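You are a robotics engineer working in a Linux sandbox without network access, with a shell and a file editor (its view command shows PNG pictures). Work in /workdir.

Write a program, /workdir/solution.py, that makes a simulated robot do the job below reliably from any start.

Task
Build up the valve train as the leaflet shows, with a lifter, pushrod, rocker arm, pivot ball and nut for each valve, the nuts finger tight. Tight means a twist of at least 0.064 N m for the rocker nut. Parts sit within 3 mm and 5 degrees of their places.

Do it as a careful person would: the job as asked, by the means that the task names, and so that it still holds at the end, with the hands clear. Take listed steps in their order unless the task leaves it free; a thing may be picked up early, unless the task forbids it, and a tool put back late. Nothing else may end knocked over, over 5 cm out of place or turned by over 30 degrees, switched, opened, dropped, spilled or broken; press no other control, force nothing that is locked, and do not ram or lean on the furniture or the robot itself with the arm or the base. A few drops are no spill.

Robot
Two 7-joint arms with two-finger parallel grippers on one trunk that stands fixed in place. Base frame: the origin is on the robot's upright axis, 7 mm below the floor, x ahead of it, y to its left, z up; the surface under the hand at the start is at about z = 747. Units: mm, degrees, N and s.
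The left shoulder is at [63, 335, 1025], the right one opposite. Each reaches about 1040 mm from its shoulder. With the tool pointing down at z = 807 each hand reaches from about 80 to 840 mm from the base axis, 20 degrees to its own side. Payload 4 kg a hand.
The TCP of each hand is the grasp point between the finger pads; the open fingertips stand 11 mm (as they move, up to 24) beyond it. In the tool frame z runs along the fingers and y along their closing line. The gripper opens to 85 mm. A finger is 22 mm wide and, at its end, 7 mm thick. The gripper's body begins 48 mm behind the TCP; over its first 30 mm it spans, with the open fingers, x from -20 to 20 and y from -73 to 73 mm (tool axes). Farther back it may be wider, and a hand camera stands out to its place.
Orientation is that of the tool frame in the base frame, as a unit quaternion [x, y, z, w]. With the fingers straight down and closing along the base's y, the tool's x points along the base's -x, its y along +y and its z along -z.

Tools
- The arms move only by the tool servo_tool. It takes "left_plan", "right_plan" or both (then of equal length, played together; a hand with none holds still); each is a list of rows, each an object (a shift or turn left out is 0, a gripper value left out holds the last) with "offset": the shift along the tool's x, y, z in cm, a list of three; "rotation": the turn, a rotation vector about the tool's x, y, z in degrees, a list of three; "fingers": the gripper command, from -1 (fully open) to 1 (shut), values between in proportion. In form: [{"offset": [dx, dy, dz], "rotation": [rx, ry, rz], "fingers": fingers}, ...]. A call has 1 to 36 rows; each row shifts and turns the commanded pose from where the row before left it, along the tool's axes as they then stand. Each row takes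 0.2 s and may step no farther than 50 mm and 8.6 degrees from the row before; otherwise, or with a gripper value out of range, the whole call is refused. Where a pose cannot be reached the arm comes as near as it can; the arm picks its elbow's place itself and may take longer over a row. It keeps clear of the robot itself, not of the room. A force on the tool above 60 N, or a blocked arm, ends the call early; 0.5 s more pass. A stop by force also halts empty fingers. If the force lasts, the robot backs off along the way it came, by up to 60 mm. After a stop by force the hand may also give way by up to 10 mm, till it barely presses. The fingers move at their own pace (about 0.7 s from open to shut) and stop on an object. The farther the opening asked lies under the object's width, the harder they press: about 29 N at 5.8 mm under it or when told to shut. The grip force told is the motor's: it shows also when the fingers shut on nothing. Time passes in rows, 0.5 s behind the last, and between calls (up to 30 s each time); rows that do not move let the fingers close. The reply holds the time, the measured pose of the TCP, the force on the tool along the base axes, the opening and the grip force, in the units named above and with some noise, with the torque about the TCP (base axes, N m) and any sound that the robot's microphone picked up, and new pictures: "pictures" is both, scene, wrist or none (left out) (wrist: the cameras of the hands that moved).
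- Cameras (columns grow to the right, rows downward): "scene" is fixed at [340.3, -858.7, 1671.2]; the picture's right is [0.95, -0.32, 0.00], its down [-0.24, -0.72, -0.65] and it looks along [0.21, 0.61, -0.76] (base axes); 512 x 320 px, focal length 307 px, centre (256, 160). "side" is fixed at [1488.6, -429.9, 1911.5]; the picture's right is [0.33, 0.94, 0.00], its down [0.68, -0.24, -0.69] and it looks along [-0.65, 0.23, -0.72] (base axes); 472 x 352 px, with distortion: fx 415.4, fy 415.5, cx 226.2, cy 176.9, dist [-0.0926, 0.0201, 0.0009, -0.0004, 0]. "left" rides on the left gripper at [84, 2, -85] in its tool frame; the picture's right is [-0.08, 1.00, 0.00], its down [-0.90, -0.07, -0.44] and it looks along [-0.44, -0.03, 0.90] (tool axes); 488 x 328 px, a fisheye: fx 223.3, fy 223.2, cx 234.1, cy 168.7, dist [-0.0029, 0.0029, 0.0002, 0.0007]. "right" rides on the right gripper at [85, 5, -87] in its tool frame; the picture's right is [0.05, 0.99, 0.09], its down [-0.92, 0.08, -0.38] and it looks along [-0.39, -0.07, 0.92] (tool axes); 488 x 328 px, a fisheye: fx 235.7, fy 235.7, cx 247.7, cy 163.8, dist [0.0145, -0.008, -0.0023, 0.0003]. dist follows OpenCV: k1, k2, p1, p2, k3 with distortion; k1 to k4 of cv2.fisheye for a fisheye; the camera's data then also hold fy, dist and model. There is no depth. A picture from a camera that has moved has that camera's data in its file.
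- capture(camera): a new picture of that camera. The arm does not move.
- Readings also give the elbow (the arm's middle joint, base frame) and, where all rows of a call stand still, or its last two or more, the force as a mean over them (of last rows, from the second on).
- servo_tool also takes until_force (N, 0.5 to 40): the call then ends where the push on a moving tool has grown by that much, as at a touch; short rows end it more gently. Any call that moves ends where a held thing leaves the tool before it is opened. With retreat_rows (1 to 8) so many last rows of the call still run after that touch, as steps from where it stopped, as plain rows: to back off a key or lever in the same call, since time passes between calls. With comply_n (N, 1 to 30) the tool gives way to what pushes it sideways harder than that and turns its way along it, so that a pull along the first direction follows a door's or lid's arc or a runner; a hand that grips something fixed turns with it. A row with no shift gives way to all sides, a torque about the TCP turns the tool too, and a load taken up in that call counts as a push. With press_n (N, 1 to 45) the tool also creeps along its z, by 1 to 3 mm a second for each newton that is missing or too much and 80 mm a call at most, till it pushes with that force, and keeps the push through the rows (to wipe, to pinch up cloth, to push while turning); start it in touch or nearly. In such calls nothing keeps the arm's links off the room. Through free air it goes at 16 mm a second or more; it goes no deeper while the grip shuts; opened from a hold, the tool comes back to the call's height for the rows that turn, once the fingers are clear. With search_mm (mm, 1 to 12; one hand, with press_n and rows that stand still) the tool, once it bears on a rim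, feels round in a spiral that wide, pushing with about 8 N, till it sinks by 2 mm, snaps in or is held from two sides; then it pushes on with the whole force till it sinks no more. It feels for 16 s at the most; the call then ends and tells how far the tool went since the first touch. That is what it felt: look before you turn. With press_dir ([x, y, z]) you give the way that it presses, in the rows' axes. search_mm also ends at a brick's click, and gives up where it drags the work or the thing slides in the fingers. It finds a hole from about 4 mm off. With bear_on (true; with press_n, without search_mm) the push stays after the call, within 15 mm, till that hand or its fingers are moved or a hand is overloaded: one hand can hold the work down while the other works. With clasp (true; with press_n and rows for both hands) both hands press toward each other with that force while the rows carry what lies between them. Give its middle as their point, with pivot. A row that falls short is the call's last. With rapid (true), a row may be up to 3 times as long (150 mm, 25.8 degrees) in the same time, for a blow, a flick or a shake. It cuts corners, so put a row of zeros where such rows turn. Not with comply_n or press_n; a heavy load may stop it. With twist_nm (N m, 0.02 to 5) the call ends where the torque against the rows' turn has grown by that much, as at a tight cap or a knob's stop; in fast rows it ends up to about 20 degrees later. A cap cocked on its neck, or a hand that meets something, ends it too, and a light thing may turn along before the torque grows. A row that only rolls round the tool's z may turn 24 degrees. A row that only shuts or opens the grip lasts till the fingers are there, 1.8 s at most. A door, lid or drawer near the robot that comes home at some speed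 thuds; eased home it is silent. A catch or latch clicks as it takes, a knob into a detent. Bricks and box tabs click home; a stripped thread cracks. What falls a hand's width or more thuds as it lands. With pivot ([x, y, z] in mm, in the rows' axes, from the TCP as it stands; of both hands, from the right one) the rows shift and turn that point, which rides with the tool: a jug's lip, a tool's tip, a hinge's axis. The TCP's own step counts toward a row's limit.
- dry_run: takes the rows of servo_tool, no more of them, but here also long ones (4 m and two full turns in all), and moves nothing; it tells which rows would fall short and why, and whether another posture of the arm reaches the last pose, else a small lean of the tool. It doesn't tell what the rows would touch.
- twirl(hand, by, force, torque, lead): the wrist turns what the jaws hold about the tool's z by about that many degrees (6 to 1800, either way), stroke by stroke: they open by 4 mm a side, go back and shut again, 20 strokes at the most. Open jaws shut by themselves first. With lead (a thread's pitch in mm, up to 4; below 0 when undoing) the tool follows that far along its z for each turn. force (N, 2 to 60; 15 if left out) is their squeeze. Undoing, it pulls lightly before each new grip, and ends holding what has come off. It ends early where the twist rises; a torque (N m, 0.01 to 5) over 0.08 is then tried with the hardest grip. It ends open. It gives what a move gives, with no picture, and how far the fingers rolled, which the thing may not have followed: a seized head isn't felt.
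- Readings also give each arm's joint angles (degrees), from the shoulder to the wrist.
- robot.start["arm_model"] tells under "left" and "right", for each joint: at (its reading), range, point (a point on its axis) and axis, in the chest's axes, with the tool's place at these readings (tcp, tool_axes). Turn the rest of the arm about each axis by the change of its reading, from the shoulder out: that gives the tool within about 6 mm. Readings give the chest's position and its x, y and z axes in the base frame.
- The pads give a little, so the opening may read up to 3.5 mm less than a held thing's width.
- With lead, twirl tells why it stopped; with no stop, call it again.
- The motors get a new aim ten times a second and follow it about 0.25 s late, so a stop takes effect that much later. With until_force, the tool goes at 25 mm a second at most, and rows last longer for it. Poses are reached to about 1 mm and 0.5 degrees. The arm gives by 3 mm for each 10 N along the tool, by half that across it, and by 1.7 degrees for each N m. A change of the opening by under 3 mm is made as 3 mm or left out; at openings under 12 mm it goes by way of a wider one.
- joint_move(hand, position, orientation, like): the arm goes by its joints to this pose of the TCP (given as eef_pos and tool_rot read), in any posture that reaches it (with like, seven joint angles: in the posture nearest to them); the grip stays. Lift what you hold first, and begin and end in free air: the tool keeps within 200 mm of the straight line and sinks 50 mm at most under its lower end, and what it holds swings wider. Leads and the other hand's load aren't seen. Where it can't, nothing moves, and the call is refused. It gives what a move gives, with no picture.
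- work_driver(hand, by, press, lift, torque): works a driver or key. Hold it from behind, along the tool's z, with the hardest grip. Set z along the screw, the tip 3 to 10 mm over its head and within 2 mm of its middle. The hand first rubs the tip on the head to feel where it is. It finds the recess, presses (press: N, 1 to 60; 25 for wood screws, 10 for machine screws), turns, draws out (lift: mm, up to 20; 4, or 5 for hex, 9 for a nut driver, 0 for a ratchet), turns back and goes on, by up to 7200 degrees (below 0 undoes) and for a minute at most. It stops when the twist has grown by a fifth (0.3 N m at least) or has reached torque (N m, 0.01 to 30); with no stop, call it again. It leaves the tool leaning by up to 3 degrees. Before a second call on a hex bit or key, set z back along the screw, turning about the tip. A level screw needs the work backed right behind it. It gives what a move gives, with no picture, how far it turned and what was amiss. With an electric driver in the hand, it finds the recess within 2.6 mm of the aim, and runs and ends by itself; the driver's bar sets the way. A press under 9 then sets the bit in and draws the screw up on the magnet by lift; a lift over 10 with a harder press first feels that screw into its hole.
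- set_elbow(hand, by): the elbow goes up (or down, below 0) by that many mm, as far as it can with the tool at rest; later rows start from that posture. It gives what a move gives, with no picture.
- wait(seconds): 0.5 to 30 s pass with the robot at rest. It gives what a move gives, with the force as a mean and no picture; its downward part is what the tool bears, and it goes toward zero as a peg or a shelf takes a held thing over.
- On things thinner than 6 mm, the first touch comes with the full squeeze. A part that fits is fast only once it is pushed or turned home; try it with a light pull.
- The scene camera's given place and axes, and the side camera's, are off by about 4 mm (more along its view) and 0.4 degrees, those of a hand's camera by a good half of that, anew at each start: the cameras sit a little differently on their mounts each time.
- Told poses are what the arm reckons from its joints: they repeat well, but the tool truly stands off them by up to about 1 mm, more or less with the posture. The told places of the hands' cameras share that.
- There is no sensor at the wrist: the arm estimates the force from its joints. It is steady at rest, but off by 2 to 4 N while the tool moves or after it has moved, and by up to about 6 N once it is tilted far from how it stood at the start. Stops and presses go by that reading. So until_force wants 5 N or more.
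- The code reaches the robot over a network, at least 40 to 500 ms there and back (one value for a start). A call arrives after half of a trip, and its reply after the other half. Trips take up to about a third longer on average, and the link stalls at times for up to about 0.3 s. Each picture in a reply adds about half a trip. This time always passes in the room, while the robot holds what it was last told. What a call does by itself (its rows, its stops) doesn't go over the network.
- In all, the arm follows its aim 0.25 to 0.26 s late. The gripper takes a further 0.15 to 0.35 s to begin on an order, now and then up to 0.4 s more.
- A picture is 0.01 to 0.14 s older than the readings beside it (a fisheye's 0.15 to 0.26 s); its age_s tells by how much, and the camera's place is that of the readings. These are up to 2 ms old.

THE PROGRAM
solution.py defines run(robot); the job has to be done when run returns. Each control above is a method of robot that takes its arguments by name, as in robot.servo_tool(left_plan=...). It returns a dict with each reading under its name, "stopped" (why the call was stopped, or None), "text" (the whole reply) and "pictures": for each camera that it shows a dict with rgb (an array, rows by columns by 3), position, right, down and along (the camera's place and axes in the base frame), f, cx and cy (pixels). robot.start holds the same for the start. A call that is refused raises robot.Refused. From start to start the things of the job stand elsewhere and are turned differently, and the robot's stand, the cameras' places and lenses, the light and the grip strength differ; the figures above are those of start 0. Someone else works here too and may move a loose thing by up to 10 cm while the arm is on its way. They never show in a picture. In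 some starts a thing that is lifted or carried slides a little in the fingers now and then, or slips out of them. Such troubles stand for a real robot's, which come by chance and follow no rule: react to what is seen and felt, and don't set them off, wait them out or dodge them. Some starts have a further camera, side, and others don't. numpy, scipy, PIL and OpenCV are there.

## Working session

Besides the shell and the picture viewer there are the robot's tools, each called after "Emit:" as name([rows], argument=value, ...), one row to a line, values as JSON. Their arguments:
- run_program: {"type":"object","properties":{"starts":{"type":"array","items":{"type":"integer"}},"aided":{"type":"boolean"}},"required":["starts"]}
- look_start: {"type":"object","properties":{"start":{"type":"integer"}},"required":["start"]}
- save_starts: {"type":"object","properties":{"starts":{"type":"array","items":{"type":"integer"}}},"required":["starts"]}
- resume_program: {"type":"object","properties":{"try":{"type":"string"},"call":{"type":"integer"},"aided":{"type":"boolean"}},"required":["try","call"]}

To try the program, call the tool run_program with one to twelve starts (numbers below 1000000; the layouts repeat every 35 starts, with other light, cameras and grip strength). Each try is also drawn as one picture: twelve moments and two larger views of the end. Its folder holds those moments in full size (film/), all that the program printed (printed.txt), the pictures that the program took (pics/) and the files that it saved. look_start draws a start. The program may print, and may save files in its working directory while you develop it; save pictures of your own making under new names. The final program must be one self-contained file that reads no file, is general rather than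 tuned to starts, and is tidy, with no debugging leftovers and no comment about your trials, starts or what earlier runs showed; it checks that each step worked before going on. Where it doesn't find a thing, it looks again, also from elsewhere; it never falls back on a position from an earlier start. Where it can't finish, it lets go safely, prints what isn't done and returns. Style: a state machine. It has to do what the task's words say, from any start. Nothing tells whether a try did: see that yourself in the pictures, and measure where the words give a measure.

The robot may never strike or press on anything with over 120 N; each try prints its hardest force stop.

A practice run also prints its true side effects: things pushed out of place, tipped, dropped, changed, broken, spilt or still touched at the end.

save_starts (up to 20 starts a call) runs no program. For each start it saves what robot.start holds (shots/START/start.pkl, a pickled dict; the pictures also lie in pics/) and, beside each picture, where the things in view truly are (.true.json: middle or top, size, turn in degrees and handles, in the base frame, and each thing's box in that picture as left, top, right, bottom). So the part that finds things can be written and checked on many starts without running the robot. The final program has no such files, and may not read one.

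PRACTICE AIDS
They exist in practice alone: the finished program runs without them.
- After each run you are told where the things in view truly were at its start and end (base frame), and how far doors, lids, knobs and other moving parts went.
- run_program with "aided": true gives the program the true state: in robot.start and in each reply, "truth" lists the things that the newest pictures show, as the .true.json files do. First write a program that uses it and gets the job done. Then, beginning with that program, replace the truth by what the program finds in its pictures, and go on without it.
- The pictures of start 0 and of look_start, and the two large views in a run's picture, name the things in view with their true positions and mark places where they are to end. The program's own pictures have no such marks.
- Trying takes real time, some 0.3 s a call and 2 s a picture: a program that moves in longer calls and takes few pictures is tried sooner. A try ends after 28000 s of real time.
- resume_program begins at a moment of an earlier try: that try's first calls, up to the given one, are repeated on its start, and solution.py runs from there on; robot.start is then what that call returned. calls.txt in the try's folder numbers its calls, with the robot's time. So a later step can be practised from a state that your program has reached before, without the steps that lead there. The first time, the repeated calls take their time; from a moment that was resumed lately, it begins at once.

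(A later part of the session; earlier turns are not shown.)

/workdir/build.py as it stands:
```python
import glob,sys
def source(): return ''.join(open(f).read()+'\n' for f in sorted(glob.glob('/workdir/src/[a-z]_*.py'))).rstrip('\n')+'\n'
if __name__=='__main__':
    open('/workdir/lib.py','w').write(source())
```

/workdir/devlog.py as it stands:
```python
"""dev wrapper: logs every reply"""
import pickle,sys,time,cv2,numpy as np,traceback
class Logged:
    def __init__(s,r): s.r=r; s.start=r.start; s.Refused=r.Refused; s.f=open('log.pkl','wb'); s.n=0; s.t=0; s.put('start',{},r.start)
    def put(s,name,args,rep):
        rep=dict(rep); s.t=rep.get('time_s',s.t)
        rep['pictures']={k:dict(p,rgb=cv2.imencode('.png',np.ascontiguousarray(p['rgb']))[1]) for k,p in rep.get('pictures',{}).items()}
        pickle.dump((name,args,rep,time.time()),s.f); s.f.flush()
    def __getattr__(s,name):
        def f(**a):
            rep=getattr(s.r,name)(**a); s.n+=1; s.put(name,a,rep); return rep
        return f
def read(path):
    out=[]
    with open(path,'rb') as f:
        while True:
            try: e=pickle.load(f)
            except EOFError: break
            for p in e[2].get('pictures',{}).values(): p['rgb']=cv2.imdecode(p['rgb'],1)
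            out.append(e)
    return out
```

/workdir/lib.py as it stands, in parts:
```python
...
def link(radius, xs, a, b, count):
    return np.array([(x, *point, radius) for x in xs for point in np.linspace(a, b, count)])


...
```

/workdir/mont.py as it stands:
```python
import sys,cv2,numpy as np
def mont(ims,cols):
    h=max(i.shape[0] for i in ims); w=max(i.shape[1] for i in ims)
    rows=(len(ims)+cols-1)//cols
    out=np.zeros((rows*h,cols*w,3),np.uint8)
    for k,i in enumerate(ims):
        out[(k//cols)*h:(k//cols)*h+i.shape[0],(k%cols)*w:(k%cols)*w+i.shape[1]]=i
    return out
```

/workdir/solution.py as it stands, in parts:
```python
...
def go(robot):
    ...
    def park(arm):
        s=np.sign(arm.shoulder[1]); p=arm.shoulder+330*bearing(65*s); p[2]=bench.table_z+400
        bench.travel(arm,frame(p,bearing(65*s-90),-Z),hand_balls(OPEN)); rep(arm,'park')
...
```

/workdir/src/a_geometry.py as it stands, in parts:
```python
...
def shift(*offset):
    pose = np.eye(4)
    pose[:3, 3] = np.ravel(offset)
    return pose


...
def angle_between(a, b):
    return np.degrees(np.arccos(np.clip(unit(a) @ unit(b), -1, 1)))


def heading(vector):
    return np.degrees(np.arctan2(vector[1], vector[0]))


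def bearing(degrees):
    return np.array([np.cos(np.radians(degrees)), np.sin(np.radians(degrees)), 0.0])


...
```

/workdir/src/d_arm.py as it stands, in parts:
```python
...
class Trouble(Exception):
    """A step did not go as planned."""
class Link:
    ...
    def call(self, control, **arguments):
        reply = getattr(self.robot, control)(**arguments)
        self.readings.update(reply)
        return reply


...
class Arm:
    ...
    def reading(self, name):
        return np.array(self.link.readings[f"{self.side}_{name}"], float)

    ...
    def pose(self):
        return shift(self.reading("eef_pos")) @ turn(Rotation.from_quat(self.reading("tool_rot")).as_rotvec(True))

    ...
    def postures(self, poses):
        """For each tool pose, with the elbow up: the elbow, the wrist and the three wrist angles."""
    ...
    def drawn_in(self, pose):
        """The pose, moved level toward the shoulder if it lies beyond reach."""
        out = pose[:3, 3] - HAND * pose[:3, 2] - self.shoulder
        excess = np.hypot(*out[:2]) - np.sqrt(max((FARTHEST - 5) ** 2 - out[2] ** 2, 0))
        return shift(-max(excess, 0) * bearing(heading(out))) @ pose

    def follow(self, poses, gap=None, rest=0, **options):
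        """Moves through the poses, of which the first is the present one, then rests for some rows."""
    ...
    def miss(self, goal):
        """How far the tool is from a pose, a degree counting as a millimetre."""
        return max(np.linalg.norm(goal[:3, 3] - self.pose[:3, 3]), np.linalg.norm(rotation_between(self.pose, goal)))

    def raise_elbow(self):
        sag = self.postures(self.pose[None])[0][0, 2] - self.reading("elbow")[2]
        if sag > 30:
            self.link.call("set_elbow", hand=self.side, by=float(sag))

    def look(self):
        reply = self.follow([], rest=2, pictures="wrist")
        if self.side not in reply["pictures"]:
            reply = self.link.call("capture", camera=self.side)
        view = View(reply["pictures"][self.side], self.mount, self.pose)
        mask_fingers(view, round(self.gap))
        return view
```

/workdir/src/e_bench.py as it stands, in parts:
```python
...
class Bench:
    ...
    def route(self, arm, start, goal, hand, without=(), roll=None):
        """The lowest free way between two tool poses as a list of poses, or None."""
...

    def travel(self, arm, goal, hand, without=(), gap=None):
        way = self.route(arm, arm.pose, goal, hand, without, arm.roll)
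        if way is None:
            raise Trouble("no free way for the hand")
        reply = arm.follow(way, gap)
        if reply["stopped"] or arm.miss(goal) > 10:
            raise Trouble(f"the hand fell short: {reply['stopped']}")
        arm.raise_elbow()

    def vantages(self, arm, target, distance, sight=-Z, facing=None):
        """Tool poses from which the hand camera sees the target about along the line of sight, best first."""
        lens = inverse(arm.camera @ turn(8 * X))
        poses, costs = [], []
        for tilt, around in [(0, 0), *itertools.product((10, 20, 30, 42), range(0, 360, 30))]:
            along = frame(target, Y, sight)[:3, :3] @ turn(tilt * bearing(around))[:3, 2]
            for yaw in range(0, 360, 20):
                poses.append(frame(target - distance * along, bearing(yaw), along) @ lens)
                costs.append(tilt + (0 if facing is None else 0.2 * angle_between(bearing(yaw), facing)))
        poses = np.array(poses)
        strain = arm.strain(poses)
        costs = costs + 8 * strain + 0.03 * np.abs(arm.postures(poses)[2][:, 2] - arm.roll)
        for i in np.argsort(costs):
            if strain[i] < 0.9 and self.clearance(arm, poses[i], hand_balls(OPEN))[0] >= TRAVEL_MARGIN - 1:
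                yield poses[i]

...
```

```bash
cd /workdir && cat runs/012_start0/out.txt runs/012_start13/out.txt; head -1 runs/012_start6/out.txt; tail -1 runs/012_start6/out.txt; python - <<'E'
import devlog,cv2
from mont import mont
L=devlog.read('runs/012_start0/log.pkl')
print([e[0][:3] for e in L])
ims=[p['rgb'][...,::-1] for e in L[1:] for p in e[2]['pictures'].values()]
cv2.imwrite('v/a.png',mont(ims[:16],4))
E
```

```text
1799073791.052986 [ 625. -165.  740.] 1.9377155588475858
1 9.9 left park [ 199.3  628.8 1139.6] [-28.2   1.5  39.   88.1  -1.1  90.9   2.1] [-0.2 90.8  0.2] [-3.3  1.3  0.5]
3 16.5 right (-170, 0, array([-171.2,    0.7,  414.1])) [ 395.  -173.9 1043.9] [  3.2   4.4 -34.3 105.4  17.3  63.6 -47.2] [-14.3  62.9  44.5] [-12.6  16.8  -0.3]
5 21.2 right (-170, 210, array([-171.3, -208.1,  414.2])) [ 405.7 -382.4 1044.1] [-16.9  -3.5 -10.4 112.3   3.3  56.3   1.9] [-4.4 56.4 -0.4] [ 0.2 -0.2 -0.5]
7 24.4 right (-170, 420, array([-171.3, -418.8,  414. ])) [ 417.1 -592.5 1044.1] [-33.8   9.    7.6  99.2  -8.   57.9  41.6] [  6.2  57.8 -39.7] [-0.4 -1.   0.1]
9 28.0 right (110, 420, array([ 108.4, -419.3,  415.2])) [ 696.2 -578.3 1044.7] [-20.7  43.    2.8  45.   -2.8  76.8  19.7] [  0.5  76.9 -18.6] [0.6 0.4 0.1]
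11 31.2 right (110, 210, array([ 108.8, -209.4,  415. ])) [ 685.9 -368.5 1044.8] [ 0.8 34.   4.1 61.6  2.3 69.8 -1.3] [-5.1 70.   3.1] [-0.1 -2.7  0.4]
13 34.4 right (110, 0, array([108.5,   1.1, 414.4])) [ 674.7 -158.6 1043.9] [ 22.5  37.9   5.1  54.8   6.5  75.4 -22.9] [-10.1  75.8  25. ] [ 2.2 -4.3 -0.6]
15 38.8 right ('e1', True) [ 547.4 -157.5 1045.1] [  38.3   13.3   20.3   97.3   -1.4   46.1 -101.1] [ -6.6  46.3 108.2] [  7.9 -20.6   0.5]
17 45.1 right ('e2', True) [ 585.5 -224.1 1049.7] [ -5.   18.4 -13.1  88.8  -8.7  53.3  75.9] [ 14.5  54.1 -80.5] [-3.5 27.5  1.5]
18 50.0 right park [ 198.5 -628.4 1138.9] [-40.8   1.5  25.7  88.1  -0.8  90.6   1.4] [ 0.1 90.6 -0.1] [0.5 0.4 0.3]
20 57.5 left (-170, 0, array([-171.1,    2.8,  411.5])) [ 403.9 -176.1 1041.9] [ 46.5  42.2 -40.7  56.7  43.7  86.2 -85.3] [ 16.6  78.3 -71.3] [-86.  -29.1  22.3]
22 61.4 left (-170, 210, array([-172.5,  211.9,  411.7])) [ 391.5   32.  1041.9] [ 14.3  16.6 -47.9  96.6  30.6  65.4 -75.9] [ 15.8  60.4 -62.6] [-63.5 -42.2   8.8]
24 64.7 left (-170, 420, array([-174.7,  421.8,  412.6])) [ 378.7  242.6 1043.1] [ -8.3  -7.9 -25.3 116.4   2.8  53.6 -23.6] [  8.7  54.2 -30.9] [ 8.7 24.1  0.7]
26 68.2 left (110, 420, array([107.3, 421.3, 411.6])) [ 659.8  256.3 1042.2] [ -3.6  30.3 -20.7  71.3  16.1  63.3 -22.9] [  3.1  62.1 -14.2] [-10.2 -48.4   5. ]
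28 71.6 left (110, 210, array([106.2, 212.6, 412.1])) [ 669.2   47.8 1042.6] [ 21.3  41.8 -18.3  50.4  22.8  75.  -41.6] [  9.1  73.2 -35.1] [-22.6 -36.    4.7]
30 76.3 left (110, 0, array([ 34.6,   7.5, 405.8])) [ 631.1 -143.2 1029.4] [ 39.2  46.9 -17.2  46.5  30.8  66.5 -39.5] [ 16.   64.2 -33.4] [-29.8 -26.7   5.1]
32 82.2 left ('e1', True) [ 567.7 -166.2 1051.5] [  52.4   46.5    3.    39.6   14.8   77.5 -155.5] [  17.2   77.7 -156.6] [-1.1 -0.3  0.2]
34 89.0 left ('e2', True) [ 585.8 -112.8 1047.3] [ 20.1  43.6 -42.5  55.4  28.7  67.   23. ] [-5.9 63.7 41. ] [-68.  -66.   24.3]
35 93.8 left park [ 200.7  632.1 1138.1] [-58.4   2.6   7.6  86.9  -0.7  90.8   1.1] [-0.3 90.8  0.5] [ 3.  -1.1 -0. ]
1799073847.6080306
1799073792.2449393 [690. -10. 740.] 1.9706393744584312
1 9.9 left park [ 200.   629.5 1139.3] [-127.2   10.1  -73.1   85.6    9.4   91.4  -10.2] [-0.3 90.7  0.3] [ 55.7 -33.    5.6]
3 16.1 right (-170, 0, array([-169. ,    0.5,  408. ])) [ 479.4  -14.4 1044.1] [ 47.5  20.6   1.8  85.   17.5  62.5 -49.5] [-18.2  62.7  50.2] [-1.5  1.7  0.6]
5 20.3 right (-170, 210, array([-169.6, -209. ,  406.6])) [ 467.9 -223.2 1042.4] [ 28.1   3.6   7.3 107.4  11.2  50.9 -23.6] [-12.1  51.1  24.6] [-0.8  2.3 -0.5]
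7 23.0 right (-170, 420, array([-169.3, -419.2,  407.2])) [ 457.3 -433.2 1043.3] [  6.8   0.7  25.3 110.4  -6.3  48.9  24.7] [  5.5  48.8 -23.6] [ 1.1  2.1 -0.5]
9 26.1 right (110, 420, array([ 109.8, -419.3,  408.7])) [ 736.4 -448.1 1044.5] [  0.3  39.5  25.   55.7 -21.1  67.5  24.4] [  1.9  65.8 -14.2] [-11.1 -43.8   5. ]
11 28.8 right (110, 210, array([ 111.3, -208.8,  408.3])) [ 748.9 -238.  1044.1] [ 21.7  41.7  28.5  52.2 -16.5  68.9   3. ] [-6.  67.9  8.4] [  4.9 -51.    7.1]
13 32.8 right (110, 0, array([115. , -70.5, 402.3])) [ 759.5  -80.9 1037.5] [ 27.   48.6  24.4  39.2 -21.4  73.  -10.7] [ 0.4 71.5 18.6] [ 10.1 -34.6   4.9]
16 39.6 right ('e1', True) [ 617.5  -18.7 1040.3] [  46.6   34.4   22.    65.3   -1.3   63.9 -125.5] [-14.   64.9 135.3] [ 22.  -35.    3.6]
18 45.9 right ('e2', True) [ 667.1  -52.3 1052.3] [  3.2  37.6 -30.5  62.6   7.6  59.8  58.6] [ 16.2  60.7 -72.6] [-28.4  65.6  12.2]
19 50.6 right park [ 198.3 -628.8 1141.3] [-50.4   1.6  15.5  87.5  -0.4  90.9   0.8] [ 0.1 90.9 -0.1] [1.8 0.7 0.6]
22 59.3 left (-170, 0, array([-166.8,    3.1,  406.5])) [ 470.1   -5.7 1051.2] [-120.2  -23.1 -151.8   80.5   -4.9   64.7  -32.9] [  9.3  64.9 -46.8] [40.  47.7  6.1]
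24 63.5 left (-170, 210, array([-168.9,  212.4,  407.6])) [ 478.9  203.6 1052.6] [-133.3   -9.7 -141.5   98.6   -8.1   58.4   -5.4] [  1.6  57.6 -17.7] [12.6 49.5  3.2]
26 66.4 left (-170, 420, array([-169.3,  421.4,  407.7])) [ 489.5  412.3 1052.5] [-156.7  -13.4 -126.8   97.1  -23.1   64.4   36.9] [-8.6 59.9 20.2] [-28.6  72.2   8.3]
29 72.1 left (110, 420, array([110.3, 421.3, 409.8])) [ 769.9  397.9 1054.3] [-175.2  -60.4  -93.    28.3  -82.2  101.4   24.1] [-5.  85.5  7.9] [-46.6  85.8  67.2]
32 77.9 left (110, 210, array([110.3, 212.5, 407.6])) [ 757.9  189.1 1052.5] [-165.8  -49.7 -160.1   31.2  -17.5   85.    -3.3] [ -0.1  83.8 -10.7] [ 4.6 33.3  4.6]
34 81.9 left (110, 0, array([ 72.8,  61.4, 400.6])) [ 720.8   25.4 1043.5] [-145.6  -46.8 -143.2   45.2  -34.2   72.1   -8.9] [ -2.3  67.2 -24.2] [21.3 70.7 17.6]
37 88.1 left ('e1', True) [ 614.6   -7.9 1053.1] [-131.7  -28.6 -159.2   77.8    3.2   44.6 -113.7] [  20.9   46.8 -128.7] [30.4 42.9  4.9]
39 93.8 left ('e2', True) [ 646.3   40.9 1055.9] [-146.7  -40.  -146.    54.   -35.8   79.    77.1] [-11.4  72.7  63.1] [18.8 72.1 14.5]
40 98.7 left park [ 199.8  629.6 1141.1] [-129.1   11.6  -77.    85.3   10.9   91.9  -12.2] [-0.4 90.9  0.3] [ 63.7 -39.1   7.5]
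1799073849.9313605
1799073799.5267737 [510. 255. 750.] 1.8684158560970994
1799073851.8156798
['sta', 'ser', 'ser', 'ser', 'ser', 'ser', 'ser', 'ser', 'ser', 'ser', 'ser', 'ser', 'ser', 'ser', 'ser', 'ser', 'ser', 'ser', 'ser', 'ser', 'ser', 'ser', 'ser', 'ser', 'ser', 'ser', 'ser', 'ser', 'ser', 'ser', 'ser', 'ser', 'ser', 'ser', 'ser', 'ser', 'cap', 'cap']
```

View /workdir/v/a.png

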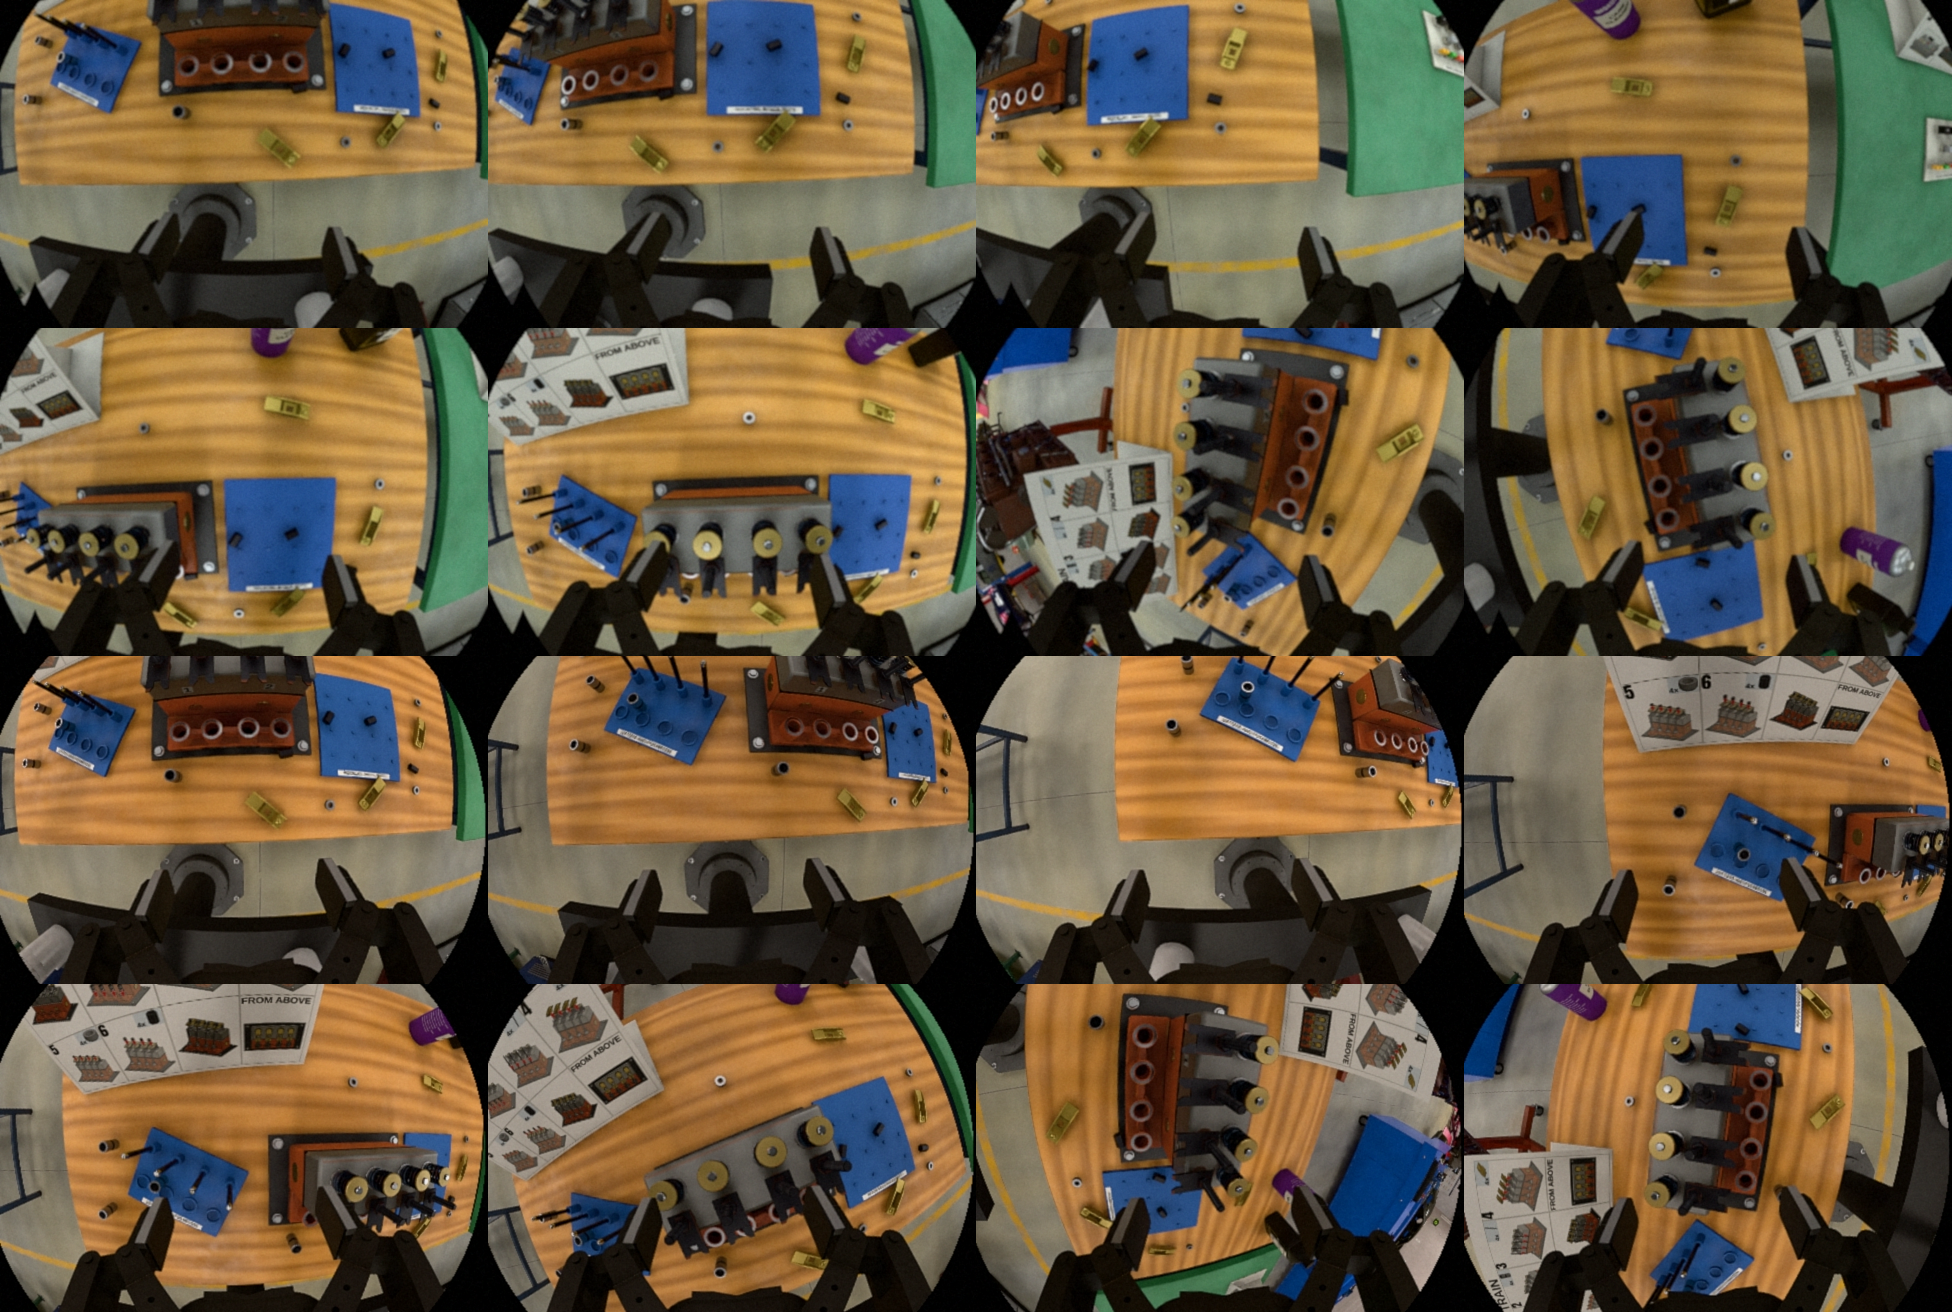

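```bash
cd /workdir && cat > ed.py <<'E'
def sub(path,*pairs):
    path='/workdir/'+path; s=open(path).read()
    for a,b in zip(pairs[::2],pairs[1::2]):
        assert s.count(a)==1,(s.count(a),a)
        s=s.replace(a,b)
    open(path,'w').write(s)
def between(path,a,b,new):
    path='/workdir/'+path; s=open(path).read(); i=s.index(a); j=len(s) if b is None else s.index(b,i+1)
    open(path,'w').write(s[:i]+new+s[j:])
E
python - <<'E'
from ed import *
between('src/d_arm.py','    def raise_elbow','    def look','''    def twisted(self):
        """Whether the shoulder has drifted far from its plain, elbow-up posture."""
        return abs(self.reading("joint angles")[2]) > 70

    def untwist(self):
        elbow, wrist, (twist, bend, roll) = (value[0] for value in self.postures(self.pose[None]))
        upper, swing = elbow - self.shoulder, heading(wrist - self.shoulder)
        plain = [-self.roll_sign * swing, np.degrees(np.arctan2(upper @ bearing(swing), upper[2])), 0,
                 angle_between(upper, wrist - elbow), self.roll_sign * twist, bend, self.roll_sign * roll]
        self.link.call("joint_move", hand=self.side, position=self.reading("eef_pos").tolist(),
                       orientation=self.reading("tool_rot").tolist(), like=[float(angle) for angle in plain])

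''')
between('src/e_bench.py','    def travel','    def vantages','''    def go(self, arm, goal, hand, without=(), gap=None):
        way = self.route(arm, arm.pose, goal, hand, without, arm.roll)
        if way is None:
            raise Trouble("no free way for the hand")
        reply = arm.follow(way, gap)
        if reply["stopped"] or arm.miss(goal) > 10:
            raise Trouble(f"the hand fell short: {reply['stopped']}")

    def travel(self, arm, goal, hand, without=(), gap=None):
        """Takes the hand to the goal through free air, and leaves the arm in a plain posture."""
        self.go(arm, goal, hand, without, gap)
        if arm.twisted():
            self.go(arm, arm.drawn_in(shift(0, 0, max(0, self.table_z + 340 - goal[2, 3])) @ goal), hand, without)
            arm.untwist()
            self.go(arm, goal, hand, without)

''')
sub('solution.py','330*bearing(65*s)','420*bearing(65*s)')
E
python build.py; python - <<'E'
import devlog
L=devlog.read('/workdir/runs/012_start0/log.pkl')
print({(t['name'],tuple(t['centre'])) for e in L for t in e[2].get('truth',[]) if t['name'][:3] not in('hyd','pus','pre','piv')})
E
```

```text
set()
```

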